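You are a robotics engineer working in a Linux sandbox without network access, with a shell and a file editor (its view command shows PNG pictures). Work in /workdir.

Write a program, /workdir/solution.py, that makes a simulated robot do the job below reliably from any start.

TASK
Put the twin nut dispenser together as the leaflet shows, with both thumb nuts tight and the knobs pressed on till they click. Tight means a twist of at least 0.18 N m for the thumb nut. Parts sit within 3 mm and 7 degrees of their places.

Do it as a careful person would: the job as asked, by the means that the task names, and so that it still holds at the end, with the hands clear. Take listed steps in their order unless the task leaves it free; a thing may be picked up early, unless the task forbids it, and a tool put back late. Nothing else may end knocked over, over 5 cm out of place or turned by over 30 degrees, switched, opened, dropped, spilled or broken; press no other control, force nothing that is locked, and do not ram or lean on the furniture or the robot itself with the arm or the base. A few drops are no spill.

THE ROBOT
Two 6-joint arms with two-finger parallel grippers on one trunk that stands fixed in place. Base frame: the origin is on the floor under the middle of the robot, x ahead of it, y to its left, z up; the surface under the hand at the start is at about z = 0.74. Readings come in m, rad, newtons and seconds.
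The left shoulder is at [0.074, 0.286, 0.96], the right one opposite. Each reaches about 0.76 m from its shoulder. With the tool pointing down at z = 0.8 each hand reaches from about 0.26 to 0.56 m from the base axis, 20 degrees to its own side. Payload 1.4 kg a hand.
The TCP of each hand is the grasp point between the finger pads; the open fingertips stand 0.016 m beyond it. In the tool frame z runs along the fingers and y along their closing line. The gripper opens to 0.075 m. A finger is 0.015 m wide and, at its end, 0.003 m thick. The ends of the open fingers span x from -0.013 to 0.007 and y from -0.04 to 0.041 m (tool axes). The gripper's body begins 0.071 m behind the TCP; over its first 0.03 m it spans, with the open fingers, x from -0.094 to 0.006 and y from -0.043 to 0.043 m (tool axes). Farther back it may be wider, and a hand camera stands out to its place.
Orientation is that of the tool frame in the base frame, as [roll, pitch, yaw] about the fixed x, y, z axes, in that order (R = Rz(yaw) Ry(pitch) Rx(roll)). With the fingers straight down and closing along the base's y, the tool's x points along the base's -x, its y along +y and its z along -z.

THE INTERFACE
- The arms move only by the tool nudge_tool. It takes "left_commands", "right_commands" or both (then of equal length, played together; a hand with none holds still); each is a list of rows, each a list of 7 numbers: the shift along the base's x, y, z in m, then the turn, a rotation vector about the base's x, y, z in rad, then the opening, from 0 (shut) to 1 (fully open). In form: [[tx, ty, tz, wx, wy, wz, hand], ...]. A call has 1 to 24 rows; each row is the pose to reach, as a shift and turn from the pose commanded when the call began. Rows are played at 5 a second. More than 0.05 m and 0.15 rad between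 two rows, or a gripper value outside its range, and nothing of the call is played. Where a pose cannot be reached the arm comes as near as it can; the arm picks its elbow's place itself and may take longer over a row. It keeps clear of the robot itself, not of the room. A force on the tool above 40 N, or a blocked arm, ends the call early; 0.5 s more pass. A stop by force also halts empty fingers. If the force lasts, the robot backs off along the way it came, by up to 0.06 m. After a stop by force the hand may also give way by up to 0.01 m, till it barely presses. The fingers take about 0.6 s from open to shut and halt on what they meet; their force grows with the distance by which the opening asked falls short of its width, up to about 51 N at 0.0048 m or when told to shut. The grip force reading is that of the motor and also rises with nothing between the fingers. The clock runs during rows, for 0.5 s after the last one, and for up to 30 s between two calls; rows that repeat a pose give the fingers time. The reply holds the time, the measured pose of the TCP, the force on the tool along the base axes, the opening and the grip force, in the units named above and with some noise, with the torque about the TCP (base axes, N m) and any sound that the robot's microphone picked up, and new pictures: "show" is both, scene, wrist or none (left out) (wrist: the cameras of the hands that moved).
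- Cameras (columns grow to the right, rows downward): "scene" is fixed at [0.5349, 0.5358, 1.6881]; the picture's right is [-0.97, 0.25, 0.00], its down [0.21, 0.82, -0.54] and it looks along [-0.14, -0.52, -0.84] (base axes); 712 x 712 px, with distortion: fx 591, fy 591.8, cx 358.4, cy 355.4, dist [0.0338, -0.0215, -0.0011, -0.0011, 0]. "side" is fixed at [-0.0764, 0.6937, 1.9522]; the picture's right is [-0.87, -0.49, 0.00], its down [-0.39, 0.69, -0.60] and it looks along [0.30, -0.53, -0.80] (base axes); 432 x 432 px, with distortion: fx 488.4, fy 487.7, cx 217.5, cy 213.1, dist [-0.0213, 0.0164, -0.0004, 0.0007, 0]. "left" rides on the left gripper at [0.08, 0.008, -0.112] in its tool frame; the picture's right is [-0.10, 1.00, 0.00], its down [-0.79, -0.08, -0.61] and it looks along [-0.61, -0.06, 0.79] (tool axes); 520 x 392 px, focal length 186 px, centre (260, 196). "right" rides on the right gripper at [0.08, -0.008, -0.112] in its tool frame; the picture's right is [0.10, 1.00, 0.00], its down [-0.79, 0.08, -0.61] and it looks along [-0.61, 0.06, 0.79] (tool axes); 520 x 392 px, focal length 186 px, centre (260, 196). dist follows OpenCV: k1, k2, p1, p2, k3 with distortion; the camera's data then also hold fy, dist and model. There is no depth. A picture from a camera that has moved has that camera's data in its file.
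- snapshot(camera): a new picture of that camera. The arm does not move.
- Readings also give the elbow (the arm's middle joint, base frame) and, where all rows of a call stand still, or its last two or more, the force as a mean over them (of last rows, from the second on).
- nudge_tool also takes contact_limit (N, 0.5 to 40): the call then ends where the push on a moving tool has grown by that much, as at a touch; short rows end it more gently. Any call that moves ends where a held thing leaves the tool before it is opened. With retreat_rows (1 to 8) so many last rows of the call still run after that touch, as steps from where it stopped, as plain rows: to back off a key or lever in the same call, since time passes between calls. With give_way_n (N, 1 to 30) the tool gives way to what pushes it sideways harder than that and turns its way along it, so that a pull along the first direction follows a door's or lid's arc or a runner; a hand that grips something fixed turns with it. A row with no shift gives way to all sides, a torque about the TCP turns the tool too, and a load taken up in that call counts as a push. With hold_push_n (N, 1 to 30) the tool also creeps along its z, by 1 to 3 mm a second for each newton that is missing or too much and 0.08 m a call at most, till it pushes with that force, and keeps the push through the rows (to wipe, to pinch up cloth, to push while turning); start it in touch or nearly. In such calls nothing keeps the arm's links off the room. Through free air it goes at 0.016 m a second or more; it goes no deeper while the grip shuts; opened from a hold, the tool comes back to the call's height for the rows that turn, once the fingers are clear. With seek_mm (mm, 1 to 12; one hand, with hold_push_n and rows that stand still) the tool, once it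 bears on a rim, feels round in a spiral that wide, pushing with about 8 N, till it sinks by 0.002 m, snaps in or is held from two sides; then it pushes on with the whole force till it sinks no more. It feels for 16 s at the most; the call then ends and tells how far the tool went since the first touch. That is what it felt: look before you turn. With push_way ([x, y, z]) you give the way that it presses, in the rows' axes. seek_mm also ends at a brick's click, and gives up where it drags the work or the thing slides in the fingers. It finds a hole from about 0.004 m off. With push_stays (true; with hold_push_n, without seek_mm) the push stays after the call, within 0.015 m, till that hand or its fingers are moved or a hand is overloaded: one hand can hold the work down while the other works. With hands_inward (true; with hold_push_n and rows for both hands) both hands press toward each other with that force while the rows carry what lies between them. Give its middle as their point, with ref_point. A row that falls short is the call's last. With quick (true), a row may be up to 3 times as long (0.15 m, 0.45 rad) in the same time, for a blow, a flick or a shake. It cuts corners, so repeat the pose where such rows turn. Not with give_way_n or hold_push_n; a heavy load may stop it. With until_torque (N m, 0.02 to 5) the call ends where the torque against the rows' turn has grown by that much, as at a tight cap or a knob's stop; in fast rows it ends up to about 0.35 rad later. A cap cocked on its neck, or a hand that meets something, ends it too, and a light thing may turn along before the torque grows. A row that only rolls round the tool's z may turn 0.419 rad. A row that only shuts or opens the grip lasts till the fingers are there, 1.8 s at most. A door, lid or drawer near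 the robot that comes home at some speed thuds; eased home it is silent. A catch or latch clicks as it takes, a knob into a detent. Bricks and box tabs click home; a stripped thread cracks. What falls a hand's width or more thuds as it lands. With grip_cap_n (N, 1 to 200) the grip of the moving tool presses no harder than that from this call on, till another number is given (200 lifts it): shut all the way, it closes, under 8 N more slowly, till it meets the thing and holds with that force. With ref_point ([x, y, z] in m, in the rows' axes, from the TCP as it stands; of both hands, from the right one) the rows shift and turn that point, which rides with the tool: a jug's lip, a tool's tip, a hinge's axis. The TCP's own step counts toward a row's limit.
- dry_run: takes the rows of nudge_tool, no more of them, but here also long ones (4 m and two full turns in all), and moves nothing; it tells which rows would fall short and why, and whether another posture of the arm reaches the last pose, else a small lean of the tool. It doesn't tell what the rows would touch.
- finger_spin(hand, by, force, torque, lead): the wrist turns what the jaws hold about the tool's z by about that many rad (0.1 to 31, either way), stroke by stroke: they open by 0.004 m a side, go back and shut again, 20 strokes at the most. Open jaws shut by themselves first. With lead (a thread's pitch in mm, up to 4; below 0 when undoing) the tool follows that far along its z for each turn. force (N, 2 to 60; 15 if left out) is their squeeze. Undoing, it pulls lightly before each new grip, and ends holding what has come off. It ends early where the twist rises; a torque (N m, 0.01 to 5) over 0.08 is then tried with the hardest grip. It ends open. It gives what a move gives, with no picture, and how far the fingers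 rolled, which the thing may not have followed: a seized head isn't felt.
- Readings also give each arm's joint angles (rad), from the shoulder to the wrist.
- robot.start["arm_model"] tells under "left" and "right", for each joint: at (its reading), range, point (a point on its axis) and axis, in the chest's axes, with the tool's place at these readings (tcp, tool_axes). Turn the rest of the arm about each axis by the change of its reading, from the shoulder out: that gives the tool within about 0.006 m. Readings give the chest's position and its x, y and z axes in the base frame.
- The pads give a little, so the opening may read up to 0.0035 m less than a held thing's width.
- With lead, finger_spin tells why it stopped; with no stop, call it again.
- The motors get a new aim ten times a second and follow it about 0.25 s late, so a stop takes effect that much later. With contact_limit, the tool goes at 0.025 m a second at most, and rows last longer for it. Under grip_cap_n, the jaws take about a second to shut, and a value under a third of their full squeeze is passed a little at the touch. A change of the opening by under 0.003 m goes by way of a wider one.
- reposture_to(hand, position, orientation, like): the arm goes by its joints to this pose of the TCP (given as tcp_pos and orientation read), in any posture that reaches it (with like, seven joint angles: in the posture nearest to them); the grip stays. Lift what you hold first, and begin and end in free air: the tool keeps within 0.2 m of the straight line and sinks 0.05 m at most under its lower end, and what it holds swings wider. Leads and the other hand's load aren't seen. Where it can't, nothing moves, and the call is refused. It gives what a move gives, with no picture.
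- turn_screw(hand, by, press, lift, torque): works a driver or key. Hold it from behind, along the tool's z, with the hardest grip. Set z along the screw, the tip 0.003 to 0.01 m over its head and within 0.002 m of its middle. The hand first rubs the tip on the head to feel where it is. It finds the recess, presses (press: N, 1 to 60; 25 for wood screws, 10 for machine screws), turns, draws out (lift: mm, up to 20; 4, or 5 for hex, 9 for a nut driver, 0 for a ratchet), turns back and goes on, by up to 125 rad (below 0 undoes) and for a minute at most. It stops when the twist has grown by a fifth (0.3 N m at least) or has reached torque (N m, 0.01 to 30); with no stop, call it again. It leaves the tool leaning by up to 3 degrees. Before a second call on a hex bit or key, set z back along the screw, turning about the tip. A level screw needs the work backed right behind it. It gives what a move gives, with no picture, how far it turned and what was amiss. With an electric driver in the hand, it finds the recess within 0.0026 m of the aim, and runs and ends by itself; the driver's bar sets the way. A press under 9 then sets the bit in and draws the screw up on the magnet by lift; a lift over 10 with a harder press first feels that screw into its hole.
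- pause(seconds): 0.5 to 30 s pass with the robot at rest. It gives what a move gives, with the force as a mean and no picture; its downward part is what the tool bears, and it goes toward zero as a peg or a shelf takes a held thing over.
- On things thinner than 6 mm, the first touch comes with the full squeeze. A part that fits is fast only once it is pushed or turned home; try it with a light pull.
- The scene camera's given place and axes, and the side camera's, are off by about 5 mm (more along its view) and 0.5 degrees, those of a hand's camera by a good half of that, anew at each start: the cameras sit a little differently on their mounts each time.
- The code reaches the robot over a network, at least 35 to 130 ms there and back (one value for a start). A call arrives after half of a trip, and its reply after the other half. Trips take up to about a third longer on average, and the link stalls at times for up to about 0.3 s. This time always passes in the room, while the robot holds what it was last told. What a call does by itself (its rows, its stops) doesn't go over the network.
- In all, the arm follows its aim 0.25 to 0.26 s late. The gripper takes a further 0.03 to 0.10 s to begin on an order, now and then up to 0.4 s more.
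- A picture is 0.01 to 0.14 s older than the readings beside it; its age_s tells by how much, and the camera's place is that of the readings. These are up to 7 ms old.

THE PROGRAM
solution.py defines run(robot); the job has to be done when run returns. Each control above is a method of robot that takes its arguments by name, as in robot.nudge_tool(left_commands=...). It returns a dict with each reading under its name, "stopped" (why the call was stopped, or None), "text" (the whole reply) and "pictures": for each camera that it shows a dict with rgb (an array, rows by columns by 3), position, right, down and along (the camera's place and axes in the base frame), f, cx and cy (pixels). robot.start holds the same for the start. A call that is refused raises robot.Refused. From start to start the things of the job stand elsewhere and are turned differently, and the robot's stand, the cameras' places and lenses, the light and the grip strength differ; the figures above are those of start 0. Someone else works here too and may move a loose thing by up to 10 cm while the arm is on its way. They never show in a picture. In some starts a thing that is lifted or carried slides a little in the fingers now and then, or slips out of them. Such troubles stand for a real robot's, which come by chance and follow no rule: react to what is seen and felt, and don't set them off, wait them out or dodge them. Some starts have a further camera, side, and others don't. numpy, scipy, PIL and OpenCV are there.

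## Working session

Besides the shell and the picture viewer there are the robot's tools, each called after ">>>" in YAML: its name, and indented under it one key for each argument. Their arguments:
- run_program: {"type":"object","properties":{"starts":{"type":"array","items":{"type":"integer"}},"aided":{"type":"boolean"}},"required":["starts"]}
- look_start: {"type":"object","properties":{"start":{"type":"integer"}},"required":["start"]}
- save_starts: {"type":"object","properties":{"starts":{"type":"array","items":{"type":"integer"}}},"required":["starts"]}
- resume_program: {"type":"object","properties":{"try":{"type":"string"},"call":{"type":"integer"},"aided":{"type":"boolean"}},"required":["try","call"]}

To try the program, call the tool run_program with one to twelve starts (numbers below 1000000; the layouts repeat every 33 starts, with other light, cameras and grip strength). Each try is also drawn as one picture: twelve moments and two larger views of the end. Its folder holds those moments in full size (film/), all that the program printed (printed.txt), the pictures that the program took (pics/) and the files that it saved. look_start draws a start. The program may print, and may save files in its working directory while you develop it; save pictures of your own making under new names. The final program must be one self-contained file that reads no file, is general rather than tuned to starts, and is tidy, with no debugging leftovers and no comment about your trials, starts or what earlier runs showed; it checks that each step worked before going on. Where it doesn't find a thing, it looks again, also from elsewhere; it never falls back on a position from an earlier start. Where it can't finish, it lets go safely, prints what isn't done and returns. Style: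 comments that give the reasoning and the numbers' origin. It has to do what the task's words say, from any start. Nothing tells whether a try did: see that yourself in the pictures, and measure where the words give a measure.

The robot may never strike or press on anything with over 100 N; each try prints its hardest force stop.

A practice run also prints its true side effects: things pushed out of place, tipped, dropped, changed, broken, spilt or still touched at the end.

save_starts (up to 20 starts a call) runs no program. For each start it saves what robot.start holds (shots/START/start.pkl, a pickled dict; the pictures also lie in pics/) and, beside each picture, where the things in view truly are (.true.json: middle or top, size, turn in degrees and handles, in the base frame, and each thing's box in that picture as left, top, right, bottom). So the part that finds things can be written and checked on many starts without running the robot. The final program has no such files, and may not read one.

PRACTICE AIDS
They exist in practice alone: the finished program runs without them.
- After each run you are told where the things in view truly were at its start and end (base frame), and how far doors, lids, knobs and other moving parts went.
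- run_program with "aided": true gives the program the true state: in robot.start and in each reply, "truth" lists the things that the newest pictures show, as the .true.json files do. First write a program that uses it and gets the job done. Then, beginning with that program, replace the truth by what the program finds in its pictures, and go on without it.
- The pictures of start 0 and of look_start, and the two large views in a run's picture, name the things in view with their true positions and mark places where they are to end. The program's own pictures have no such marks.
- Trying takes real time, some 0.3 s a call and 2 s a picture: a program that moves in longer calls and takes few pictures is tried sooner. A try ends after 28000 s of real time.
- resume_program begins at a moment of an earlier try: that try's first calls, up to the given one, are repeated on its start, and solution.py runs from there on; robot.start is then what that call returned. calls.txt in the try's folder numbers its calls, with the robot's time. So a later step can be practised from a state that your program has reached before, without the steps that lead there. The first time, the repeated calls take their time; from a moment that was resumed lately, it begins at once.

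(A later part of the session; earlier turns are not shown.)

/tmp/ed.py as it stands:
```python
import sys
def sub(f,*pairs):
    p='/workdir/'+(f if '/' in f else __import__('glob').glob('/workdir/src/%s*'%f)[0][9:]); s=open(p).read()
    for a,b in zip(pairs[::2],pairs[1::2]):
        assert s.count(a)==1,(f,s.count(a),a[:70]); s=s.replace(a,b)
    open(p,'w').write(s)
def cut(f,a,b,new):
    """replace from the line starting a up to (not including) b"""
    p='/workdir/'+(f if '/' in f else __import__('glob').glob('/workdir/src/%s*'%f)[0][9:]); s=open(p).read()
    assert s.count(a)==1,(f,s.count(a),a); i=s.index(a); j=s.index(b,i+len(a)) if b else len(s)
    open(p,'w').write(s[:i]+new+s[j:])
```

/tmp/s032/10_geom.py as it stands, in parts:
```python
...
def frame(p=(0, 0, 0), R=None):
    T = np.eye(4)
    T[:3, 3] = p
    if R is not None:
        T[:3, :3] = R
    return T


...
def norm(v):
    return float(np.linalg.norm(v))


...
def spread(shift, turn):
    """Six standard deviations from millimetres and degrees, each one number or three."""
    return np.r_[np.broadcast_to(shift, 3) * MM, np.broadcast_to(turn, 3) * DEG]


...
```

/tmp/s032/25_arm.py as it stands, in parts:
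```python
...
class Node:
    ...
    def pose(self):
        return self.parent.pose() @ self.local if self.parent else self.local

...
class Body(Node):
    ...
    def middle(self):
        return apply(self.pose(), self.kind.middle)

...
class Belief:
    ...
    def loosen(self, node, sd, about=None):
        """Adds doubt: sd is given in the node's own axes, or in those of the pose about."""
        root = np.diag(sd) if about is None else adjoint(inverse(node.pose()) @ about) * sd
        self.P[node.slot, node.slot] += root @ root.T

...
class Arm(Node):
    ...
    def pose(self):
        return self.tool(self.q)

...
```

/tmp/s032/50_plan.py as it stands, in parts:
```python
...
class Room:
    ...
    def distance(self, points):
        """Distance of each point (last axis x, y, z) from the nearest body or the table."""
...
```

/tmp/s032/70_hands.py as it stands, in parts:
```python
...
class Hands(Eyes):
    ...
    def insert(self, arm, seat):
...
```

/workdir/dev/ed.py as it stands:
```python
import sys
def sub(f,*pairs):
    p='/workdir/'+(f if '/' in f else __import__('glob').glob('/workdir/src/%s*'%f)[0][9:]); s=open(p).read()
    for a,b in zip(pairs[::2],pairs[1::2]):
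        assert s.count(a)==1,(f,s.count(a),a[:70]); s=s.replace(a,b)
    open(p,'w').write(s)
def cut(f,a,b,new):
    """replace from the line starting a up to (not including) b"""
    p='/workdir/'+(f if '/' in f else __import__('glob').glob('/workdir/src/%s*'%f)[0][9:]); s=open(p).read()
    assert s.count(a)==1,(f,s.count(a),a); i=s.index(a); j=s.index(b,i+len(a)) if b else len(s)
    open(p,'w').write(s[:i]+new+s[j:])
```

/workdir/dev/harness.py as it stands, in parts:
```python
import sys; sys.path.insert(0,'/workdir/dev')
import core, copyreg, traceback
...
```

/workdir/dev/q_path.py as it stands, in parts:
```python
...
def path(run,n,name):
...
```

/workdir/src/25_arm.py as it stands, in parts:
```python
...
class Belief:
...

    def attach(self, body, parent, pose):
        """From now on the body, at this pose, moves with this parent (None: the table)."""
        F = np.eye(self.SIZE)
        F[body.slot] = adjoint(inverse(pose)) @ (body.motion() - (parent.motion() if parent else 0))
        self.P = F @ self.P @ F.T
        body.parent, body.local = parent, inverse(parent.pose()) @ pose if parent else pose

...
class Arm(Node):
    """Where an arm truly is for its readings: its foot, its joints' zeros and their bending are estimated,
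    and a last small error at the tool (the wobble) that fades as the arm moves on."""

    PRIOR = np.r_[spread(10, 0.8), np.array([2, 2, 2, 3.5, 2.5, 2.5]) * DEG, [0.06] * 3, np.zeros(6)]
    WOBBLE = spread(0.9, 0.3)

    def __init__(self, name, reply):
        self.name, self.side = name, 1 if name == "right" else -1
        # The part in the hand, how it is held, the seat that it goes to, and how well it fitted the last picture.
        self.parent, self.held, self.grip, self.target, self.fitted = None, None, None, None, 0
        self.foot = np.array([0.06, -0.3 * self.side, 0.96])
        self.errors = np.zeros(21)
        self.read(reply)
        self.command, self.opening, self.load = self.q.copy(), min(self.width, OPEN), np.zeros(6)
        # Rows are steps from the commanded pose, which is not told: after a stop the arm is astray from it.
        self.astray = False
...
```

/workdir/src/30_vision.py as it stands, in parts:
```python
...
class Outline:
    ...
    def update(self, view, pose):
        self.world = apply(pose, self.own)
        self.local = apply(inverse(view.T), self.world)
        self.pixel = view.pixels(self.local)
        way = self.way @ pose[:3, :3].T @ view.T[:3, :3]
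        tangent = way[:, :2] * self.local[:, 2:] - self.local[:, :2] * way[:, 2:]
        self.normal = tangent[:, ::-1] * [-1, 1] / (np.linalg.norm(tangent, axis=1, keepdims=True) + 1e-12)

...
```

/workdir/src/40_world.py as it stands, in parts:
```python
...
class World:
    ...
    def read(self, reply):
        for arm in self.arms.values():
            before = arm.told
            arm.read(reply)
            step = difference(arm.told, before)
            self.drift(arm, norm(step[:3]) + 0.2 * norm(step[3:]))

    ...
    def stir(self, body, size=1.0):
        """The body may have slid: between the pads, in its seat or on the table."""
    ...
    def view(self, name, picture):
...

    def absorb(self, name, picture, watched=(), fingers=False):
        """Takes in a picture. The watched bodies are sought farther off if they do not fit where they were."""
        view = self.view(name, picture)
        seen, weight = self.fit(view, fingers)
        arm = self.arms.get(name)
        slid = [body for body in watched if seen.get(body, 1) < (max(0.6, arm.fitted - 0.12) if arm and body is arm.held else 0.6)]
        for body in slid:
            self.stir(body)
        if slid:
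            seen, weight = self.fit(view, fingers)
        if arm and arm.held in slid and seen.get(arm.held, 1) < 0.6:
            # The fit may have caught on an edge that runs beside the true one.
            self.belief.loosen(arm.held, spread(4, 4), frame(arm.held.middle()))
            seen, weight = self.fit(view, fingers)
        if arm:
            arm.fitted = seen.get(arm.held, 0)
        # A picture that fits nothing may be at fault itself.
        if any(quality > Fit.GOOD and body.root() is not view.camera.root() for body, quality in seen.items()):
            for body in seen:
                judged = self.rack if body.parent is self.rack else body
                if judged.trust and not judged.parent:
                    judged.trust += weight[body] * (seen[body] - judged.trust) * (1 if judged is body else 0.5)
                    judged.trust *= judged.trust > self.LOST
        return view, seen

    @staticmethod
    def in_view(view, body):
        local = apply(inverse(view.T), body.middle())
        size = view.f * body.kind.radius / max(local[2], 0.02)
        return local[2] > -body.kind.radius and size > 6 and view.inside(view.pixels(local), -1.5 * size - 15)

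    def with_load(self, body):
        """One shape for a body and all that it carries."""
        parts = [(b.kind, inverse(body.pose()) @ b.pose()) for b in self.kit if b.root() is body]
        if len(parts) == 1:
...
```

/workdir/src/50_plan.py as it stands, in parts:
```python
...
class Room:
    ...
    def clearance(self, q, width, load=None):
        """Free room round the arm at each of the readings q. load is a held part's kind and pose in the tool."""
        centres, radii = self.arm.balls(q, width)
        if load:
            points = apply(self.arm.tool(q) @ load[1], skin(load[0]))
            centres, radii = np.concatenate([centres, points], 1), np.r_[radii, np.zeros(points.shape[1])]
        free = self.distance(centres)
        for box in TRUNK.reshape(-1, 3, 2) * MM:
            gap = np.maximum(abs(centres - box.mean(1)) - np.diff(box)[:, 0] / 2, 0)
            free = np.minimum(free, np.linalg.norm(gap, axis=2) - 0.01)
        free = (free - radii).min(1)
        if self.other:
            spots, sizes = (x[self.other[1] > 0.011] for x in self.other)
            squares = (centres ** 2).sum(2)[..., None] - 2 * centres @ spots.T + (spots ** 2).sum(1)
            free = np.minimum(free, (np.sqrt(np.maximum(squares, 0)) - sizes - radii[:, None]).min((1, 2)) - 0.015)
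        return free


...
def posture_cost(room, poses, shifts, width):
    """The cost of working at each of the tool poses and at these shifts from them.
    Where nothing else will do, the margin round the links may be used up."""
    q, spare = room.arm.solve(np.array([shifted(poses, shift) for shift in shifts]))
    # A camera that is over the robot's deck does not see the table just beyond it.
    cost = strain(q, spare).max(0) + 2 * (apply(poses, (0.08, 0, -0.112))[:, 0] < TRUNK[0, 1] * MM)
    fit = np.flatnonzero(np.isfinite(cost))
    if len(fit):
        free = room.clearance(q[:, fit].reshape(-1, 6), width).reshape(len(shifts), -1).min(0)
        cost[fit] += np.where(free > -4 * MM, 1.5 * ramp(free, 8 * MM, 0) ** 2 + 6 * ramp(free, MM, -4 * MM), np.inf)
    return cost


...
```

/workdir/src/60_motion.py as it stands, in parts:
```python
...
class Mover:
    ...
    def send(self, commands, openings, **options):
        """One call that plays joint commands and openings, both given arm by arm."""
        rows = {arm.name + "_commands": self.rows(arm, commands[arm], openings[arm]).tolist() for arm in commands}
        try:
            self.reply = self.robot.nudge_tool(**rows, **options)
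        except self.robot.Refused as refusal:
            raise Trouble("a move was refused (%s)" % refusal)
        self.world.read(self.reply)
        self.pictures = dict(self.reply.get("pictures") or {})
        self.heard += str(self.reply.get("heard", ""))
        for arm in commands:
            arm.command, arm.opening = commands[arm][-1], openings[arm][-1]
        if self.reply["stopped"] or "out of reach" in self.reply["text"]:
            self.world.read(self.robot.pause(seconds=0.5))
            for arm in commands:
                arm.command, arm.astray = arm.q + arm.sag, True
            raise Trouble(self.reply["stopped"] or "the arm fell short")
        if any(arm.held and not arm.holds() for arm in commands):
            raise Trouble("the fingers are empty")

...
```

```bash
cd /workdir; cat src/35_search.py; cat dev/ex.py; cat dev/replay.py
```

```text
# ------------------------------------------------------------------ finding parts

def colours(view, kind, pose, others):
    """The share of a part's visible surface that has its colour in the picture, and the share that is visible."""
    local = apply(inverse(view.T) @ pose, kind.specks + 0.08 * (kind.middle - kind.specks))
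    pixels = view.pixels(local)
    framed = view.inside(pixels) & (local[:, 2] > 0.01)
    depth, _, stuff, owner = cast(view, [(kind.mesh, pose), *others, *view.blockers], pixels[framed])
    clear = CLEAR in kind.speck_stuff
    if clear:
        stuff[owner < 0], owner[owner < 0] = CLEAR, 0
    shown = (owner == 0) & (stuff != VAGUE)
    looks = [view.looks[s][v, u] for s, (u, v) in zip(stuff[shown], np.rint(pixels[framed][shown]).astype(int))]
    # Another thing that shows through a clear part speaks neither for it nor against it.
    looks += [0.5] * np.sum(clear & (owner > 0) & (depth > local[framed, 2]))
    return np.mean(looks) if looks else 0, len(looks) / len(local)


def apron(kind, rest):
    """Points of the table just round a part that lies so, and the outward direction at each."""
    foot = cv2.convexHull((apply(rest, kind.mesh.points)[:, :2] / MM).astype(np.float32))[:, 0] * MM
    foot = np.vstack([foot, foot[0]])
    way = np.r_[0, np.cumsum(np.linalg.norm(np.diff(foot, axis=0), axis=1))]
    points = np.array([np.interp(np.arange(24) / 24 * way[-1], way, column) for column in foot.T]).T
    out = (np.roll(points, -1, 0) - np.roll(points, 1, 0))[:, ::-1] * (1, -1)
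    out /= np.linalg.norm(out, axis=1, keepdims=True)
    return np.c_[points + 0.009 * out, np.zeros(24)], np.c_[out, np.zeros(24)]


def credit(place, refuted):
    """A place counts for less each time that a part has been sought there in vain."""
    return 0.7 ** sum(norm(place - other) < 0.015 for other in refuted)


# Moved like this, these parts look nearly the same; the plate shifts by one of its square holes.
RIVALS = {STAND.name: hinge(2, [np.pi]), WHEEL.name: hinge(2, [np.pi]), HOUSING.name: hinge(2, [np.pi / 2]),
          PLATE.name: [at(x, 0, 0) for x in (-2 * STATION, 2 * STATION)]}


class Search:
    """Looks for a part in what the known shapes leave of a view: first by colours, all over the table,
    then by edges at the likeliest places."""

    HIDDEN = 0.35

    def __init__(self, view, table, known):
        self.view, self.known = view, []
        self.looks = np.zeros((YELLOW + 1, *view.size[::-1]), np.float16)
        for stuff, look in view.looks.items():
            self.looks[stuff] = look
        self.pixels = np.mgrid[1:view.size[1]:3, 1:view.size[0]:3][::-1].transpose(1, 2, 0)
        x, y, _ = view.at_height(self.pixels.reshape(-1, 2), TABLE).T
        self.hide((x < table[0]) | (x > table[1]) | (y < table[2]) | (y > table[3]), (BLACK, WHITE, METAL, CLEAR))
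        self.explain(view.blockers)
        self.known = []
        self.explain(known)

    def hide(self, mask, materials):
        """Makes these of the grid's pixels count neither for nor against a guess."""
        mask = np.pad(np.kron(mask.reshape(self.pixels.shape[:2]), np.ones((3, 3), np.uint8)), (0, 2))
        mask = cv2.dilate(mask[:self.view.size[1], :self.view.size[0]], np.ones((3, 3))) > 0
        for stuff in materials:
            self.looks[stuff, mask] = self.HIDDEN

    def explain(self, shapes):
        self.known += shapes
        stuff = np.concatenate([cast(self.view, shapes, part, None)[2] for part in np.array_split(self.pixels.reshape(-1, 2), 8)])
        self.hide((stuff != NOTHING) & (stuff != CLEAR), self.view.looks)
        self.hide(stuff == CLEAR, (WHITE, METAL, CLEAR, WOOD))

    def look(self, points, stuff):
        local = apply(inverse(self.view.T), points).astype(np.float32)
        pixels = np.rint(self.view.pixels(local))
        inside = self.view.inside(pixels, 0) & (local[..., 2] > 0.01)
        u, v = np.moveaxis(np.where(inside[..., None], pixels, 0).astype(int), -1, 0)
        return np.where(inside, self.looks[stuff, v, u], self.HIDDEN)

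    def guesses(self, kind, rest, yaws, region):
        """Poses on the table that put the part on its colours and wood before it, with their scores."""
        step = np.clip(kind.radius / 22, 0.004, 0.007)
        cells = np.mgrid[region[0]:region[1]:step, region[2]:region[3]:step, TABLE:1][..., 0].transpose(1, 2, 0)
        rest = shifted(rest, -apply(rest, kind.specks).mean(0) * (1, 1, 0))
        specks, (table, outward) = apply(rest, kind.specks), apron(kind, rest)
        coloured = self.look(cells + specks.mean(0), np.bincount(kind.speck_stuff).argmax()) > 0.5
        cells = cells[cv2.dilate(np.uint8(coloured), np.ones((2 * int(0.5 * kind.radius / step) + 1,) * 2)) > 0]
        for mesh, pose in self.known:
            local = apply(inverse(pose), cells + 6 * MM * EZ)
            cells = cells[((local < mesh.low + MM) | (local > mesh.high - 3 * MM)).any(1)]
        found = []
        for turn in hinge(2, yaws) if len(cells) else ():
            near = cells[self.look(cells[:, None] + apply(turn, specks[:8]), kind.speck_stuff[:8]).mean(1) > 0.3]
            round_it = near[:, None] + apply(turn, table)
            facing = ((self.view.T[:3, 3] - round_it) * apply(turn, outward)).sum(2) > -0.02
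            score = (0.65 * self.look(near[:, None] + apply(turn, specks), kind.speck_stuff).mean(1)
                     + 0.35 * (self.look(round_it, WOOD) * facing).sum(1) / np.maximum(facing.sum(1), 1))
            for _ in range(4):
                if len(score) and score.max() > 0.42:
                    found.append((score.max(), shifted(turn @ rest, near[score.argmax()])))
                    score[np.linalg.norm(near - near[score.argmax()], axis=1) < 0.6 * kind.radius] = 0
        return found

    def check(self, kind, pose):
        """Moves a guess onto the picture's edges. Gives how well it fits there, from 0 to 1, and that pose."""
        view = self.view
        turn = np.clip(0.5 / kind.radius, 5, 8) if kind.period or pose[2, 2] < 0.9 else 0
        sd = spread((4, 4, 0), 0) if kind is LEAFLET else spread(np.array([1, 1, 0]) * (4 + 50 * kind.radius), (0, 0, turn))
        for sigmas in (6, 4, 2.5)[kind.radius < 0.08:], (1.5,):
            outline, pivot = Outline(view, kind.mesh, pose, self.known), apply(pose, kind.middle)
            if outline.length[outline.plain].sum() < 20:
                return 0, pose
            step = anneal(lambda s, sigma: outline.rate(view, s, pivot, sigma), np.diag(sd ** 2), sigmas, 96)
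            pose, sd = frame(pivot) @ stepped(step) @ shifted(pose, -pivot), sd / 3
        outline.update(view, pose)
        colour, visible = colours(view, kind, pose, self.known)
        return outline.support(view) * ramp(colour, 0.1, 0.6) * ramp(visible, 0.1, 0.6), pose

    def settle(self, kind, pose):
        """Like check, but also tries the poses that the part is easily taken for."""
        moves = [np.eye(4), *(RIVALS.get(kind.name, []) if abs(pose[2, 2]) > 0.9 else [])]
        return max((self.check(kind, pose @ move) for move in moves), key=lambda entry: entry[0])

    def find(self, kind, region, ways, yaws=None, most=8, refuted=()):
        """How well the likeliest pose of a part that lies in one of these ways fits, and that pose."""
        found = [(0, 0, None)]
        for rest in ways:
            period = kind.period if abs(rest[2, 2]) > 0.9 else 2 * np.pi
            step = min(15 * DEG, 0.02 / kind.radius)
            guesses, tried = self.guesses(kind, rest, np.arange(0, period or step, step) if yaws is None else yaws, region), []
            for score, pose in sorted(guesses, key=lambda guess: -guess[0]):
                specks = apply(pose, kind.specks[:12])
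                if len(tried) < most and all(np.linalg.norm(specks[:, None] - other, axis=2).min(1).max() > 0.25 * kind.radius
                                             or norm(specks.mean(0) - other[:12].mean(0)) > 0.5 * kind.radius for other in tried):
                    tried.append(apply(pose, kind.specks))
                    quality, pose = self.check(kind, pose)
                    weight = ramp(score, 0.2, 0.8) * credit(apply(pose, kind.middle), refuted)
                    found.append((quality * weight, weight, pose))
        quality, weight, pose = max(found, key=lambda entry: entry[0])
        if quality and kind.name in RIVALS:
            quality, pose = self.settle(kind, pose)
            quality *= weight
        return quality, pose
from harness import *
import resource
U=np.array([1e3]*3+[1/DEG]*3)
def f(v,n=1): return '['+' '.join(('%.'+str(n)+'f')%x for x in v)+']'
class X(Job):
    resumed=False; until=None; seat=None
    def true(s,b):
        c=[t for t in things(s.robot) if KIND.get(t['name']) is b.kind] if s.robot.truth else []
        c=[t for t in c if norm(np.array(t['centre'])-b.middle())<.04]
        return min(c,key=lambda t:norm(np.array(t['centre'])-b.middle())) if c else None
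    def err(s,b):
        t,ts=s.true(b),s.true(s.world.stand)
        if not t: return ''
        if not ts or b is s.world.stand or not b.parent: return 'e-t(abs) %s'%f((b.middle()-t['centre'])*1e3)
        TS=true_bodies([ts])[0][1]; p=apply(inverse(TS),t['centre'])
        return 'e-t %s tilt %s'%(f((apply(inverse(s.world.stand.pose()),b.middle())-p)*1e3),t['tilt'])
    def look(s,camera,*watched,**o):
        B=list(s.world.bodies); seen=super().look(camera,*watched,**o)
        cv2.imwrite('v%03d_%s.jpg'%(s.robot.n,camera),draw(s.view,s.world.bodies,1.6 if camera in s.world.arms else 1.3,txt=s.robot.n,sup=seen)[...,::-1])
        with open('looks.pkl','ab') as fl: pickle.dump((s.robot.n,camera,s.view.T,[(a.name,a.q,a.width,a.errors) for a in s.world.arms.values()],[(b.kind.name,b.pose(),isinstance(b.parent,Arm),seen.get(b)) for b in s.world.bodies]),fl)
        gone=[b.kind.name for b in B if b not in s.world.bodies]
        if gone: say('   ',s.robot.n,camera,'LOST',gone)
        if watched:
            b=watched[0]; say('   ',s.robot.n,'look',*['%s %.2f'%(x.kind.name.split()[-1],seen.get(x,-1)) for x in watched],'off '+f(s.seat.offset(b)*U) if s.seat else '',s.err(b))
        return seen
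    def steer(s,arm,*a,**k):
        n=s.robot.n; r=super().steer(arm,*a,**k)
        if s.robot.n>n and not hasattr(s,'twists'): say('   ',s.robot.n,'steer',s.robot.n-n,'from %.1f'%(r*1e3),f(s.seat.offset(arm.held)*U) if s.seat and arm.held else f(step_of(inverse(a[0])@arm.pose())*U))
        return r
    def pick(s,arm,body,grip):
        s.seat=None; say('  pick',body.kind.name,arm.name,'tilt',grip.tilt,'w %.1f'%(grip.width*1e3),'at',f(body.middle(),3),'trust %.2f'%body.root().trust)
        super().pick(arm,body,grip); say('    width %.1f'%(arm.width*1e3),'in hand',f(difference(body.local,inverse(grip.T))*U))
    def put_down(s,arm,pose): s.seat=None; say('  put down',f(pose[:3,3],3)); super().put_down(arm,pose)
    def insert(s,arm,seat): s.seat=seat; super().insert(arm,seat)
    def enter(s,arm,seat,*a):
        r=super().enter(arm,seat,*a); say('   ',s.robot.n,'enter',r,f(seat.offset(arm.held)*U)); return r
    def rub(s,arm,*a):
        n,o=s.robot.n,s.seat.offset(arm.held); r=super().rub(arm,*a)
        if s.robot.n>n: say('   ',n,'RUB from',f(o*U),'rounds',s.robot.n-n,r,f(s.seat.offset(arm.held)*U))
        return r
    def press(s,arm,seat,*a):
        r=super().press(arm,seat,*a); say('   ',s.robot.n,'press',r,f(seat.offset(arm.held)*U),s.reply[arm.name+'_wrist_force']); return r
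    def sweep(s,nut):
        s.seat=None; r=super().sweep(nut); say('  sweep',r[0].name,r[1].tilt,r[3]/DEG); return r
    def play(s,arm,c,openings=None,**k):
        super().play(arm,c,openings,**k)
        if k.get('quick') and openings is None: s.twists.append('%.2f'%s.reply[arm.name+'_moment'][2])
        elif k.get('quick'): s.twists.append('|')
    def guard(s,fn,*a):
        try: return fn(*a)
        except Trouble as t: say('  TROUBLE',s.robot.n,t); s.troubles.append('%d %s'%(s.robot.n,str(t)[:60])); raise
    def recover(s): s.guard(super().recover)
    def advance(s,seats):
        checkpoint(s,seats[0].kind.name)
        if seats[0].kind is s.until: raise KeyboardInterrupt
        s.guard(super().advance,seats)
    def screw(s,seat):
        checkpoint(s,'screw'); s.twists=[]
        try: s.guard(super().screw,seat)
        finally: say('    twists',*s.twists); del s.twists
        say('    nut',f(seat.body.local[:3,3]*1e3),s.err(seat.body))
    def survey(s):
        if not s.resumed: super().survey(); say('survey',*['%s:%d'%(b.kind.name.split()[-1][:4],b.trust*100) for b in s.world.kit if not b.parent],'table',s.world.table)
    def leave(s,arm,seat): say('    leave'); super().leave(arm,seat)
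    def sink(s,arm,seat):
        r=super().sink(arm,seat); say('    sink',r,f(seat.offset(arm.held)*U),'' if r else 'sag '+f(arm.sag*1e3,0)+' band '+f(arm.band*1e3,0)); return r
    def rake(s,body): say('  rake',body.kind.name,f(body.middle(),3)); r=super().rake(body); say('  raked',r); return r
    def draw(s,arm,body,pose,drag): s.seat=None; say('  draw',f(drag,3)); super().draw(arm,body,pose,drag)
    def inspect(s,p,least): say('  inspect',f(p,3),least); super().inspect(p,least)
    def set_aside(s,body,*a): say('  set aside',body.kind.name); return super().set_aside(body,*a)
    def face_front(s): checkpoint(s,'turn'); s.seat=None; s.guard(super().face_front); say('    stand',f(s.world.stand.pose()[:2,3],3),'%.0f'%(yaw_of(s.world.stand.pose())/DEG),s.true(s.world.stand))
    def grasp_for(s,poses): r=super().grasp_for(poses); say('  twirl',r[0].name,r[1].tilt,r[1].width,r[2],'of',len(poses),f(poses[0][:2,3],3),f(poses[-1][:2,3],3)); return r
    def follow(s,arm,st,*a,**k):
        super().follow(arm,st,*a,**k)
        if arm.load.any() and arm.held: say('   ',s.robot.n,'push',f(s.seat.offset(arm.held)*U),s.reply[arm.name+'_wrist_force'])
        elif arm.load.any(): say('   ',s.robot.n,'lag',f(difference(arm.tool(st[-1]),arm.pose())*U),'wrench',f(np.linalg.solve(arm.steering(frame(s.world.stand.pose()[:3,3])).T,arm.load*STIFFNESS)),s.reply[arm.name+'_wrist_force'],s.reply[arm.name+'_moment'],'w %.1f'%(arm.width*1e3))
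    def regain(s,arm): c=arm.command-arm.q; super().regain(arm); say('   ',s.robot.n,'regain')
def audit(s):
    T=things(s.robot) if s.robot.truth else []; S=[t for t in T if t['name']=='dispenser stand']
    if S:
        TS=true_bodies(S)[0][1]
        for t in T: say('  end',t['name'],f(apply(inverse(TS),t['centre'])*1e3),'yaw %.0f'%(wrap(t['yaw']*DEG-yaw_of(TS))/DEG),'tilt',t['tilt'])
def main(robot,cls=X,until=None):
    robot=Logged(robot); t0=time.time(); resumed=robot.start['time_s']>0
    if resumed: robot.start=dict(robot.start,pictures=robot.start.get('pictures') or {})
    j=cls(robot); j.troubles=[]
    if resumed: restore(j,robot); j.resumed=True; robot.start=dict(robot.start,pictures={'scene':None})
    j.until=until
    try: j.assemble(); msg='DONE'
    except Trouble as t: msg='FAILED '+str(t)
    except KeyboardInterrupt: msg='until'
    except Exception: msg='CRASH '+traceback.format_exc()[-200:]; say(traceback.format_exc())
    say(msg)
    try: j.finish(); j.look('scene'); audit(j)
    except Exception: msg+=' FINISH '+traceback.format_exc()[-100:]
    print(msg,'| placed',sum(s.body is not None for s in j.seats),'| t %.0f wall %.0f cpu %.0f MB %d'%(robot.t,time.time()-t0,time.process_time(),resource.getrusage(0).ru_maxrss/1024),'|',j.troubles)
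"""Re-runs the program on the recorded replies of a try, from one of its checkpoints."""
import ex
from ex import *
class End(BaseException): pass
class Replay:
    class Refused(Exception): pass
    def __init__(s,run,n,last):
        s.C=calls(run); s.n=n; s.nl=n; s.end=last; s.start=unpack(s.C[-1][2]); s.last=s.C[n][2]; s.t=0; s.truth=next((s.C[k][2]['truth'] for k in range(n,0,-1) if k in s.C and s.C[k][2].get('truth')),{})
    def __getattr__(s,name):
        def g(**k):
            if s.n>=s.end: raise End
            s.n+=1; nm,kk,r=s.C[s.n]
            if nm!=name or set(kk)-{'grip_cap_n'}!=set(k)-{'grip_cap_n'}: print('diverged at',s.n,name,list(k),nm,list(kk)); raise End
            if r.get('truth'): s.truth=r['truth']
            if 'time_s' in r: s.last=r; s.nl=s.n
            return unpack(r)
        return g
def replay(run,n,last,cls=X):
    os.makedirs('/tmp/rp',exist_ok=True); os.chdir('/tmp/rp'); open('log.txt','w')
    r=Replay(run,n,last); j=cls(r); j.troubles=[]
    if n: vars(j).update(ckpt(run,n)); j.resumed=True; j.reply=r.last; j.pictures={}
    try: j.assemble()
    except End: pass
    return j
if __name__=='__main__':
    replay(sys.argv[1],int(sys.argv[2]),int(sys.argv[3])); print(open('log.txt').read())
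```

```bash
cd /workdir/dev; cat > /tmp/e1.py <<'EOF'
import sys; sys.path.insert(0,'/workdir/dev')
from ed import *
sub('50','''        free = self.distance(centres)
        for box in TRUNK.reshape(-1, 3, 2) * MM:
            gap = np.maximum(abs(centres - box.mean(1)) - np.diff(box)[:, 0] / 2, 0)
            free = np.minimum(free, np.linalg.norm(gap, axis=2) - 0.01)
        free = (free - radii).min(1)
''','''        free = self.distance(centres) - radii
        # The robot's own guard takes the hand for thicker than it is, and stops it short of the trunk.
        guarded = np.where(radii > 0, np.maximum(radii, 0.021), 0) + 0.01
        for box in TRUNK.reshape(-1, 3, 2) * MM:
            gap = np.maximum(abs(centres - box.mean(1)) - np.diff(box)[:, 0] / 2, 0)
            free = np.minimum(free, np.linalg.norm(gap, axis=2) - guarded)
        free = free.min(1)
''','''    fit = np.flatnonzero(np.isfinite(cost))
    if len(fit):
        free = room''','''    cost += sum(2 * (abs(q[0] - balked).max(1) < 0.25) for balked in room.arm.balked)
    fit = np.flatnonzero(np.isfinite(cost))
    if len(fit):
        free = room''')
sub('25','''    WOBBLE = spread(0.9, 0.3)
''','''    WOBBLE = spread(0.9, 0.3)
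    # The readings at which a call was stopped or fell short.
    balked = ()
''','''    def attach(self, body, parent, pose):''','''    def saved(self):
        return self.P.copy(), [vars(node).copy() for node in self.nodes]

    def restore(self, saved):
        self.P = saved[0].copy()
        for node, state in zip(self.nodes, saved[1]):
            vars(node).update(state)

    def attach(self, body, parent, pose):''')
sub('60','''                arm.command, arm.astray = arm.q + arm.sag, True
''','''                arm.command, arm.astray, arm.balked = arm.q + arm.sag, True, (*arm.balked, arm.q)
''')
EOF
python3 /tmp/e1.py; grep -n "look\|steer\|RUB\|enter\|sink\|leave\|TROUBLE" /workdir/runs/037_start184/log.txt | head -5; sed -n 1,200p /workdir/src/30_vision.py | grep -n "class Fit" ; sed -n '/^class Fit/,$p' /workdir/src/30_vision.py
```

```text
6:    10 look hopper 0.74  e-t(abs) [3.0 5.8 0.2]
7:    14 look hopper 0.70  e-t [-0.5 0.3 1.8] tilt 3
10:    16 look hopper 0.63 lid 0.79  e-t [0.7 -2.6 0.3] tilt 2
11:    19 steer 2 from 10.0 [-30.4 -0.4 102.2 -3.7 112.6 1.6]
12:    23 steer 2 from 3.3 [-29.8 -2.3 100.1 -2.7 112.6 3.5]
class Fit:
    """Brings the belief into line with one picture. Afterwards, support[body] is the share of
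    the body's outline that the picture shows, for those bodies of which a length (pixels) should be in view."""

    GOOD = 0.5

    def __init__(self, belief, view, bodies, others):
        self.belief, self.view, self.camera = belief, view, view.camera
        self.bodies, self.everything = bodies, [*bodies, *others]
        self.change, self.P = np.zeros(Belief.SIZE), belief.P
        self.trace()
        self.search()
        self.refine((2, 1.4))
        self.trace()
        self.support = {body: outline.support(view) for body, outline in self.outlines.items()}
        self.length = {body: outline.length[outline.plain].sum() for body, outline in self.outlines.items()}
        for body in [b for b in self.outlines if self.support[b] < self.GOOD]:
            del self.outlines[body]
        self.refine((1.2, 1))
        belief.P = self.P

    def trace(self):
        self.view.T = self.camera.pose()
        shapes = {body: body.shape() for body in self.everything}
        self.outlines = {}
        for body in self.bodies:
            outline = Outline(self.view, *shapes[body], [shape for b, shape in shapes.items() if b is not body])
            if outline.length[outline.plain].sum() > 25:
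                self.outlines[body] = outline

    def relative(self, body, pivot):
        """The body's motion against the camera, about the pivot."""
        return adjoint(frame(-pivot)) @ (body.motion() - self.camera.motion())

    def blur(self, body, P):
        """The doubt about where the body's outline is in the picture, in pixels."""
        G = self.outlines[body].gradient(self.view, np.zeros(3)) @ self.relative(body, np.zeros(3))
        return np.sqrt(((G @ P) * G).sum(1).mean())

    def search(self):
        """Where the doubt is too wide for the edges to be followed, searches: first for the camera
        (with all that it does not carry), then for each body that is still in doubt."""
        view, found = self.view, {}
        apart = [b for b in self.outlines if b.root() is not self.camera.root()]
        if apart and min(self.blur(b, self.P) for b in apart) > 1.5:
            pivot = view.T[:3, 3]
            spreads = [J @ self.P @ J.T for J in (self.relative(b, pivot) for b in apart)]
            step = anneal(lambda s, sigma: sum(self.outlines[b].rate(view, s, pivot, sigma) for b in apart),
                          min(spreads, key=np.trace), (6, 4, 2.5))
            for body in apart:
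                shift = self.outlines[body].gradient(view, pivot) @ step
                found[body] = self.evidence(body, shift, np.ones(len(shift)), 3.0)
            self.solve(found.values())
            self.trace()
        for body in sorted(self.outlines, key=lambda b: -self.outlines[b].length.sum()):
            blur = self.blur(body, self.P)
            if blur > 1.5:
                outline, pivot = self.outlines[body], body.middle()
                J = self.relative(body, pivot)
                step = anneal(lambda s, sigma: outline.rate(view, s, pivot, sigma), J @ self.P @ J.T,
                              (6, 4, 2.5, 1.5) if blur > 4 else (2.5, 1.5), 180)
                shift = outline.gradient(view, pivot) @ step
                found[body] = self.evidence(body, shift, np.ones(len(shift)), 1.5)
                self.solve(found.values())

    def evidence(self, body, shift, weight, slack):
        """What shifts of the body's outline say about the errors, as an information matrix and vector.

        Neighbouring points err together, so a floor is set under the doubt: slack pixels for the
        whole outline, and as much for its swelling, which blur and sharpening bring about."""
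        outline, pivot = self.outlines[body], body.middle()
        G = np.c_[outline.gradient(self.view, pivot), outline.outward]
        weight = weight * outline.length / 2
        H, g = G.T @ (G * weight[:, None]), G.T @ (weight * shift)
        H[6, 6] += 1 / (1.5 * slack) ** 2
        H, g = H[:6, :6] - np.outer(H[:6, 6], H[6, :6]) / H[6, 6], g[:6] - H[:6, 6] * g[6] / H[6, 6]
        pixel = slack * norm(pivot - self.view.T[:3, 3]) / self.view.f + 0.1 * MM
        # A held part looks the same in every picture, so what its size says of its distance must not add up.
        sight = np.r_[pivot - self.view.T[:3, 3], 0, 0, 0] * (0.05 if body.root() is self.camera.root() else 0.01)
        floor = np.diag(np.repeat([pixel, pixel / body.kind.radius], 3) ** 2) + np.outer(sight, sight)
        damp = np.linalg.inv(np.eye(6) + H @ floor)
        J = self.relative(body, pivot)
        information = J.T @ damp @ H @ J
        return information, J.T @ damp @ g + information @ self.change

    def solve(self, evidence):
        self.P = self.belief.narrowed(sum((H for H, _ in evidence), np.zeros_like(self.P)))
        change = self.P @ sum((g for _, g in evidence), np.zeros(Belief.SIZE))
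        self.belief.correct(change - self.change)
        self.change = change
        self.view.T = self.camera.pose()
        for body, outline in self.outlines.items():
            outline.update(self.view, body.pose())

    def refine(self, sigmas):
        for sigma in sigmas:
            self.solve([self.evidence(body, *outline.match(self.view, sigma), 0.2)
                        for body, outline in self.outlines.items()])
```

```bash
cd /workdir/dev; head -40 /workdir/runs/037_start184/log.txt | cut -c1-170
```

```text
  inspect [0.525 0.272 0.797] 0.55
survey stan:99 leaf:92 plat:94 lid:94 lid:98 hous:95 hous:97 whee:91 whee:93 hopp:82 hopp:83 rack:83 cup:95 cup:94 knob:95 knob:96 nut:99 nut:99 table [ 0.25   0.855 -1.1
== cup call 9 t 42.4 cpu 23
  rake red lid [0.693 0.670 0.754]
  pick hopper left tilt 66 w 55.3 at [0.542 -0.145 0.794] trust 0.84
    10 look hopper 0.74  e-t(abs) [3.0 5.8 0.2]
    14 look hopper 0.70  e-t [-0.5 0.3 1.8] tilt 3
    width 56.3 in hand [2.7 -0.6 -2.1 2.4 0.4 1.3]
  draw [-0.049 -0.049 0.000]
    16 look hopper 0.63 lid 0.79  e-t [0.7 -2.6 0.3] tilt 2
    19 steer 2 from 10.0 [-30.4 -0.4 102.2 -3.7 112.6 1.6]
    23 steer 2 from 3.3 [-29.8 -2.3 100.1 -2.7 112.6 3.5]
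  put down [0.556 0.495 0.740]
    26 look hopper 0.61  e-t [0.5 -3.4 0.5] tilt 1
    29 look hopper 0.71  e-t(abs) [-0.1 3.3 0.1]
  raked True
== cup call 29 t 90.6 cpu 32
  inspect [0.653 0.631 0.754] 0.55
  rake knob [0.721 0.041 0.749]
  pick hopper left tilt 66 w 55.3 at [0.346 0.584 0.794] trust 0.84
    31 look hopper 0.65  e-t(abs) [1.4 2.7 0.0]
    33 steer 1 from 3.7 [-0.8 -0.2 0.7 -0.1 -0.4 0.4]
    36 look hopper 0.45  e-t [-4.7 3.9 -11.1] tilt 1
    width 55.0 in hand [10.6 2.6 8.9 -0.3 0.4 0.3]
  draw [-0.068 0.018 0.000]
    38 look hopper 0.31 knob 0.91  e-t [-0.2 21.5 -26.7] tilt 2
    41 steer 2 from 11.6 [-53.6 -6.7 125.8 -0.6 112.4 2.0]
    44 steer 2 from 2.8 [-51.0 0.1 129.7 0.1 114.3 -2.5]
    46 steer 1 from 4.8 [-53.0 -7.0 127.7 -0.4 112.9 0.3]
  put down [0.466 -0.015 0.740]
    49 look hopper 0.38  
    52 look hopper 0.04  
  raked True
== cup call 52 t 145.1 cpu 41
  inspect [0.466 -0.014 0.794] 0.55
  inspect [0.390 -0.113 0.768] 0.55
  rake knob [0.722 0.044 0.749]
  pick hopper left tilt 60 w 55.3 at [0.560 0.498 0.794] trust 0.75
    57 look hopper 0.64  e-t(abs) [0.6 3.4 0.1]
    60 steer 1 from 2.9 [-2.2 0.2 -0.1 0.4 -0.3 -0.2]
```

```bash
cd /workdir/dev; cat > /tmp/e2.py <<'EOF'
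import sys; sys.path.insert(0,'/workdir/dev')
from ed import *
cut('40','''        for body in slid:
            self.stir(body)''','''        if arm:
            arm.fitted''','''        if slid:
            saved = self.belief.saved()
            for body in slid:
                self.stir(body)
            seen, weight = self.better(view, fingers, saved, (seen, weight), slid, 0.02)
        if arm and arm.held in slid and seen.get(arm.held, 1) < 0.6:
            # The fit may have caught on an edge that runs beside the true one.
            saved = self.belief.saved()
            self.belief.loosen(arm.held, spread(4, 4), frame(arm.held.middle()))
            seen, weight = self.better(view, fingers, saved, (seen, weight), [arm.held], 0.15)
''')
sub('40','''    def absorb(self''','''    def better(self, view, fingers, saved, old, bodies, gain):
        """Fits anew, and goes back to the saved belief and the old fit unless one of the bodies gains so much."""
        new = self.fit(view, fingers)
        if any(new[0].get(body, 0) > old[0][body] + gain for body in bodies):
            return new
        self.belief.restore(saved)
        view.T = view.camera.pose()
        return old

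    def absorb(self''')
EOF
python3 /tmp/e2.py; timeout 500 python3 replay.py 037_184 29 38 | cut -c1-150
```

```text
== cup call 29 t 0 cpu 1
  inspect [0.653 0.631 0.754] 0.55
  rake knob [0.721 0.041 0.749]
  pick hopper left tilt 66 w 55.3 at [0.346 0.584 0.794] trust 0.84
    31 look hopper 0.65  e-t(abs) [1.4 2.7 0.0]
    33 steer 1 from 3.7 [-0.8 -0.2 0.7 -0.1 -0.4 0.4]
    36 look hopper 0.49  e-t [-0.5 1.1 0.7] tilt 1
    width 55.0 in hand [2.0 -0.0 -0.4 0.0 0.4 0.0]
  draw [-0.068 0.018 0.000]
    38 look hopper 0.37 knob 0.91  e-t [3.7 12.5 -11.1] tilt 2
```

```bash
cd /tmp/rp; python3 -c "
import cv2,numpy as np
a=[cv2.imread(f) for f in ('v036_left.jpg','v038_left.jpg')]
cv2.imwrite('/workdir/v/a.png',np.hstack(a))"
```

```text
(no output)
```

View /workdir/v/a.png

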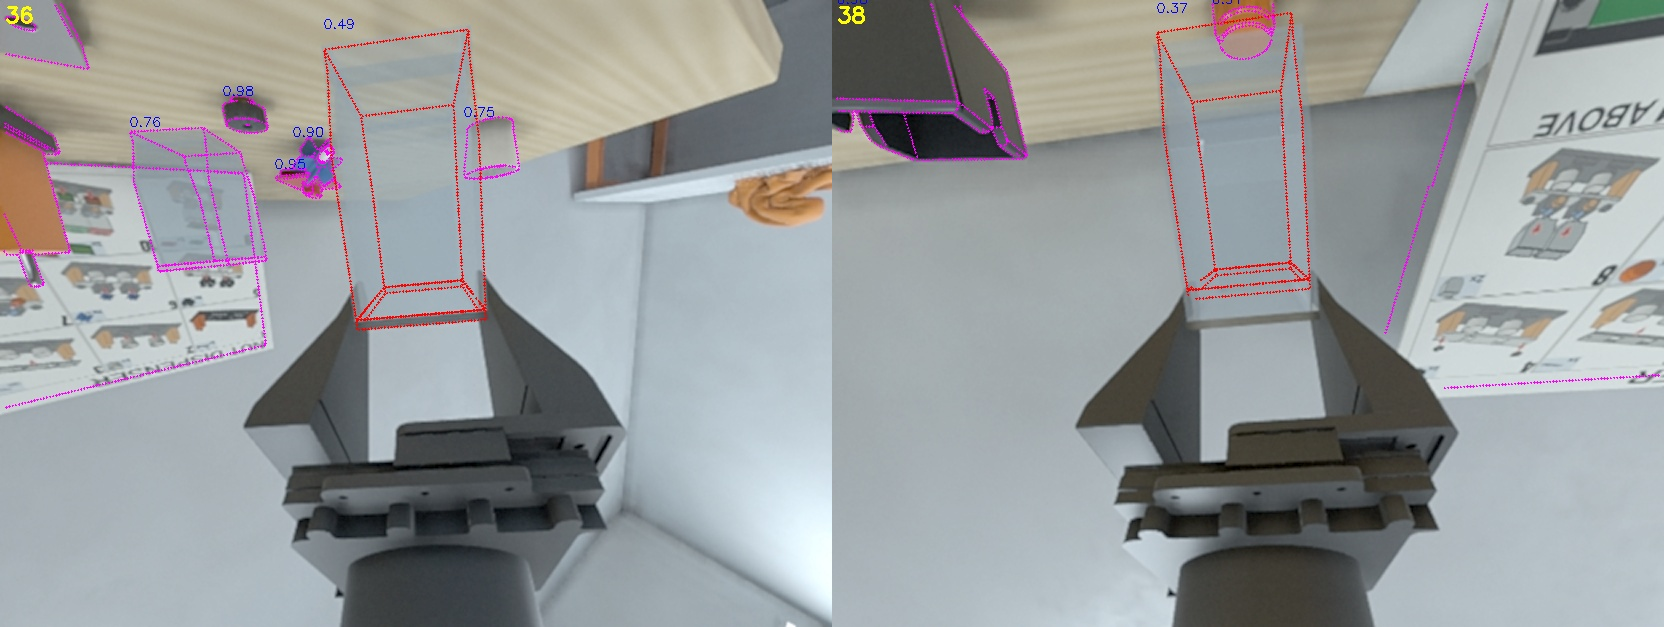

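```bash
cd /workdir/dev; cat > /tmp/e3.py <<'EOF'
import sys; sys.path.insert(0,'/workdir/dev')
from ed import *
sub('40','''unless one of the bodies gains so much."""''','''unless one of the bodies gains so much
        and now fits well."""''','''new[0].get(body, 0) > old[0][body] + gain for''','''new[0].get(body, 0) > max(old[0][body] + gain, Fit.GOOD) for''')
EOF
python3 /tmp/e3.py; timeout 500 python3 replay.py 037_184 29 38 | cut -c1-150 | tail -4; rm -rf /tmp/s032; cp -r /workdir/snap/032 /tmp/s032; python3 - <<'EOF'
import re
new=open('/workdir/src/40_world.py').read(); old=open('/tmp/s032/40_world.py').read()
a=new[new.index('    def better'):new.index('    @staticmethod\n    def in_view')]
old=old[:old.index('    def absorb')]+a+old[old.index('    @staticmethod\n    def in_view'):]
open('/tmp/s032/40_world.py','w').write(old)
n=open('/workdir/src/25_arm.py').read(); o=open('/tmp/s032/25_arm.py').read()
o=o.replace('    def attach(self, body, parent, pose):',n[n.index('    def saved'):n.index('    def attach')]+'    def attach(self, body, parent, pose):').replace('    WOBBLE =','    fitted = 0\n    WOBBLE =')
open('/tmp/s032/25_arm.py','w').write(o)
EOF
SRC=/tmp/s032 timeout 500 python3 replay.py 033_148 459 467 | cut -c1-150 | tail
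```

```text
    width 55.0 in hand [2.0 -0.0 -0.4 0.0 0.4 0.0]
  draw [-0.068 0.018 0.000]
    38 look hopper 0.54 knob 0.91  e-t [-2.1 6.7 -0.2] tilt 2

== red lid call 459 t 0 cpu 1
  pick green lid right tilt 30 w 35.2 at [0.341 -0.345 0.754] trust 0.99
    461 look lid 0.78  e-t(abs) [-7.6 2.5 -0.2]
    464 look lid 0.09  e-t [2.3 -5.8 1.0] tilt 0
    width 35.4 in hand [0.0 0.0 -0.6 -0.0 0.7 0.0]
    465 look lid 0.30 hopper 0.67 off [-4.2 -0.4 22.6 -0.3 0.1 0.3] e-t [-0.2 -4.5 1.4] tilt 1
    467 look lid 0.30 hopper 0.80 off [-3.8 -3.1 10.7 -0.0 -0.8 -0.5] e-t [-0.1 -4.2 1.4] tilt 1
```

```bash
cd /workdir/dev; cat mock.py | head -120; grep -n "== \|TROUBLE\|FAILED" /workdir/runs/037_start184/log.txt | tail -8
```

```text
from ex import *
from t_plan import setup
class Refused(Exception): pass
class Mock:
    Refused=Refused
    def __init__(s,st):
        s.start=load(st); s.n=0; s.t=0; s.truth={}; s.last=s.start; s.nl=0
    def bind(s,j):
        s.j=j; s.cmd={n:a.told.copy() for n,a in j.world.arms.items()}; s.q={n:a.q.copy() for n,a in j.world.arms.items()}; s.w={n:OPEN for n in s.q}; s.turns=0; s.rng=np.random.default_rng(0); s.worst=(9,)
    def nudge_tool(s,left_commands=None,right_commands=None,show='none',quick=False,grip_cap_n=None):
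        r={'stopped':None,'pictures':{},'text':''}; s.n+=1; j=s.j
        for n,rows in(('left',left_commands),('right',right_commands)):
            a=j.world.arms[n]
            if rows:
                R=np.array(rows); assert 1<=len(R)<=24 and np.isfinite(R).all(); D=np.diff(np.vstack([np.zeros(7),R]),axis=0); k=3 if quick else 1
                assert np.linalg.norm(D[:,:3],axis=1).max()<=.05*k and np.linalg.norm(D[:,3:6],axis=1).max()<=.15*k,'row too long'
                s.t+=.2*len(R)+.6; Q=[]
                for row in R:
                    c,spare=angles(a.side,nudged(s.cmd[n],row[:6]))
                    if spare<-1e-4 or (c<LIMITS[:,0]).any() or (c>LIMITS[:,1]).any(): say('  SHORT',s.n,spare,c); j.troubles.append('short %d'%s.n)
                    b=BAND+SCATTER*s.rng.standard_normal(6); s.q[n]=np.where(abs(c-s.q[n])>b,c-np.sign(c-s.q[n])*b,s.q[n]); Q.append(s.q[n])
                s.cmd[n]=nudged(s.cmd[n],R[-1,:6]); s.w[n]=max(R[-1,6]*OPEN,j.gw if R[-1,6]==0 else 0)
                if a.held and a.held.kind is KNOB and j.seat and j.seat.offset(a.held)[2]<.003: r['heard']='snap'
                s.turns+=norm(R[-1,3:6])*(quick and R[-1,6]==0)
            T=links(a.side,s.q[n])[5]; r[n+'_tcp_pos']=T[:3,3]; r[n+'_orientation']=Rotation.from_matrix(T[:3,:3]).as_euler('xyz'); r[n+'_width']=s.w[n]
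            r[n+'_moment']=[0,0,.4*(s.turns>6.3*2*np.pi)]; r[n+'_wrist_force']=[0,0,0]; r[n+'_grasp_force']=10
        r['time_s']=s.t; s.last=r; return r
class M(X):
    gw=0
    def look(s,camera,*w,**k): s.view=None; return {}
    def survey(s):
        if s.resumed: return
        [s.world.view(n,s.robot.start['pictures'][n]) for n in s.world.arms]; s.both([polar(arm,*PARK) for arm in s.world.arms.values()])
    def locate(s,b,needed=True):
        for x in b:
            if x.middle()[2]>.5 and not x.parent: x.trust=1
    def shut(s,arm,body,grip,*a): s.gw=grip.width; super().shut(arm,body,grip,*a)
    def sink(s,arm,seat): super().sink(arm,seat); return True
    def sweep(s,nut): r=super().sweep(nut); s.span=r[3]; return r
    def advance(s,seats):
        for x in seats:
            for b in s.world.of(x.kind):
                if b not in s.world.bodies and b.middle()[2]<.5 and not x.body: b.parent,b.local=x.parent,x.local; x.body=b; return
        s.guard(Job.advance,s,seats)
    def face_front(s): s.guard(Job.face_front,s)
    def screw(s,seat): s.twists=[]; s.robot.turns=0; s.guard(Job.screw,s,seat)
def brief():
    import re; out=[]
    for l in open('log.txt'):
        m=re.match(r'  pick (.*) (left|right) tilt (-?\d+)',l)
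        if m: out.append(m[1].split()[-1][:3]+'.'+m[2][0]+m[3])
        elif 'put down' in l: out[-1]+='>'
        elif 'twirl' in l: out.append('T('+' '.join(l.split()[1:7])+')')
        elif 'set aside' in l: out.append('A')
        elif 'raked' in l: out.append('RAKE'+l.split()[1][0])
        elif ' draw' in l: out.append('D'+l[6:-1].replace(' ',','))
    return ' '.join(out)
World.review=lambda *a:False
def perturb(j,seed):
    """Someone moves one loose part by up to 10 cm, onto a free place of the table."""
    rng=np.random.default_rng(seed); w=j.world; B=[b for b in j.lying()]
    while 1:
        b=B[rng.integers(len(B))]; a=rng.uniform(0,6.28); T=shifted(b.pose(),rng.uniform(.05,.1)*np.array([np.cos(a),np.sin(a),0]))
        F=footprint(b.kind,T); O=KDTree(np.vstack([footprint(x.kind,x.pose()) for x in w.bodies if x is not b]))
        if O.query(F)[0].min()>.015 and F[:,0].min()>w.table[0]+.01: b.local=T; return '%s>%s'%(b.kind.name,f(T[:2,3],3))
if __name__=='__main__':
  for a in sys.argv[1:]:
    d='/tmp/m'+a.replace(':','_'); os.makedirs(d,exist_ok=True); os.chdir(d); open('log.txt','w'); note=''
    if ':' in a:
        run,n=a.split(':'); r=Mock(0); j=M(r); vars(j).update(ckpt(run,int(n))); j.resumed=True
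        for x in j.world.arms.values(): x.command=x.q.copy(); x.sag*=0; x.band=BAND.copy(); x.squeeze=10
    else:
        st=int(a.split('+')[0]); j0=setup(st); r=Mock(st); j=M(r); vars(j).update({k:v for k,v in vars(j0).items() if k!='robot'})
        if '+' in a: note=perturb(j,int(a.split('+')[1])*100+st)
    r.bind(j); j.troubles=[]; t0=time.time()
    try: j.assemble(); j.finish(); msg='DONE'
    except Trouble as t: msg='FAILED '+str(t)
    print(a,msg,sum(s.body is not None for s in j.seats),'t %.0f calls %d cpu %.0f'%(r.t,r.n,time.time()-t0),note,sorted(set(j.troubles))[:5],brief(),flush=True)
312:  TROUBLE 486 no grip takes the hopper to its place
313:== hopper call 486 t 1073.0 cpu 137
314:  TROUBLE 486 no grip takes the hopper to its place
315:== hopper call 486 t 1073.0 cpu 137
316:  TROUBLE 486 no grip takes the hopper to its place
317:== hopper call 486 t 1073.0 cpu 137
318:  TROUBLE 486 no grip takes the hopper to its place
319:FAILED no grip takes the hopper to its place
```

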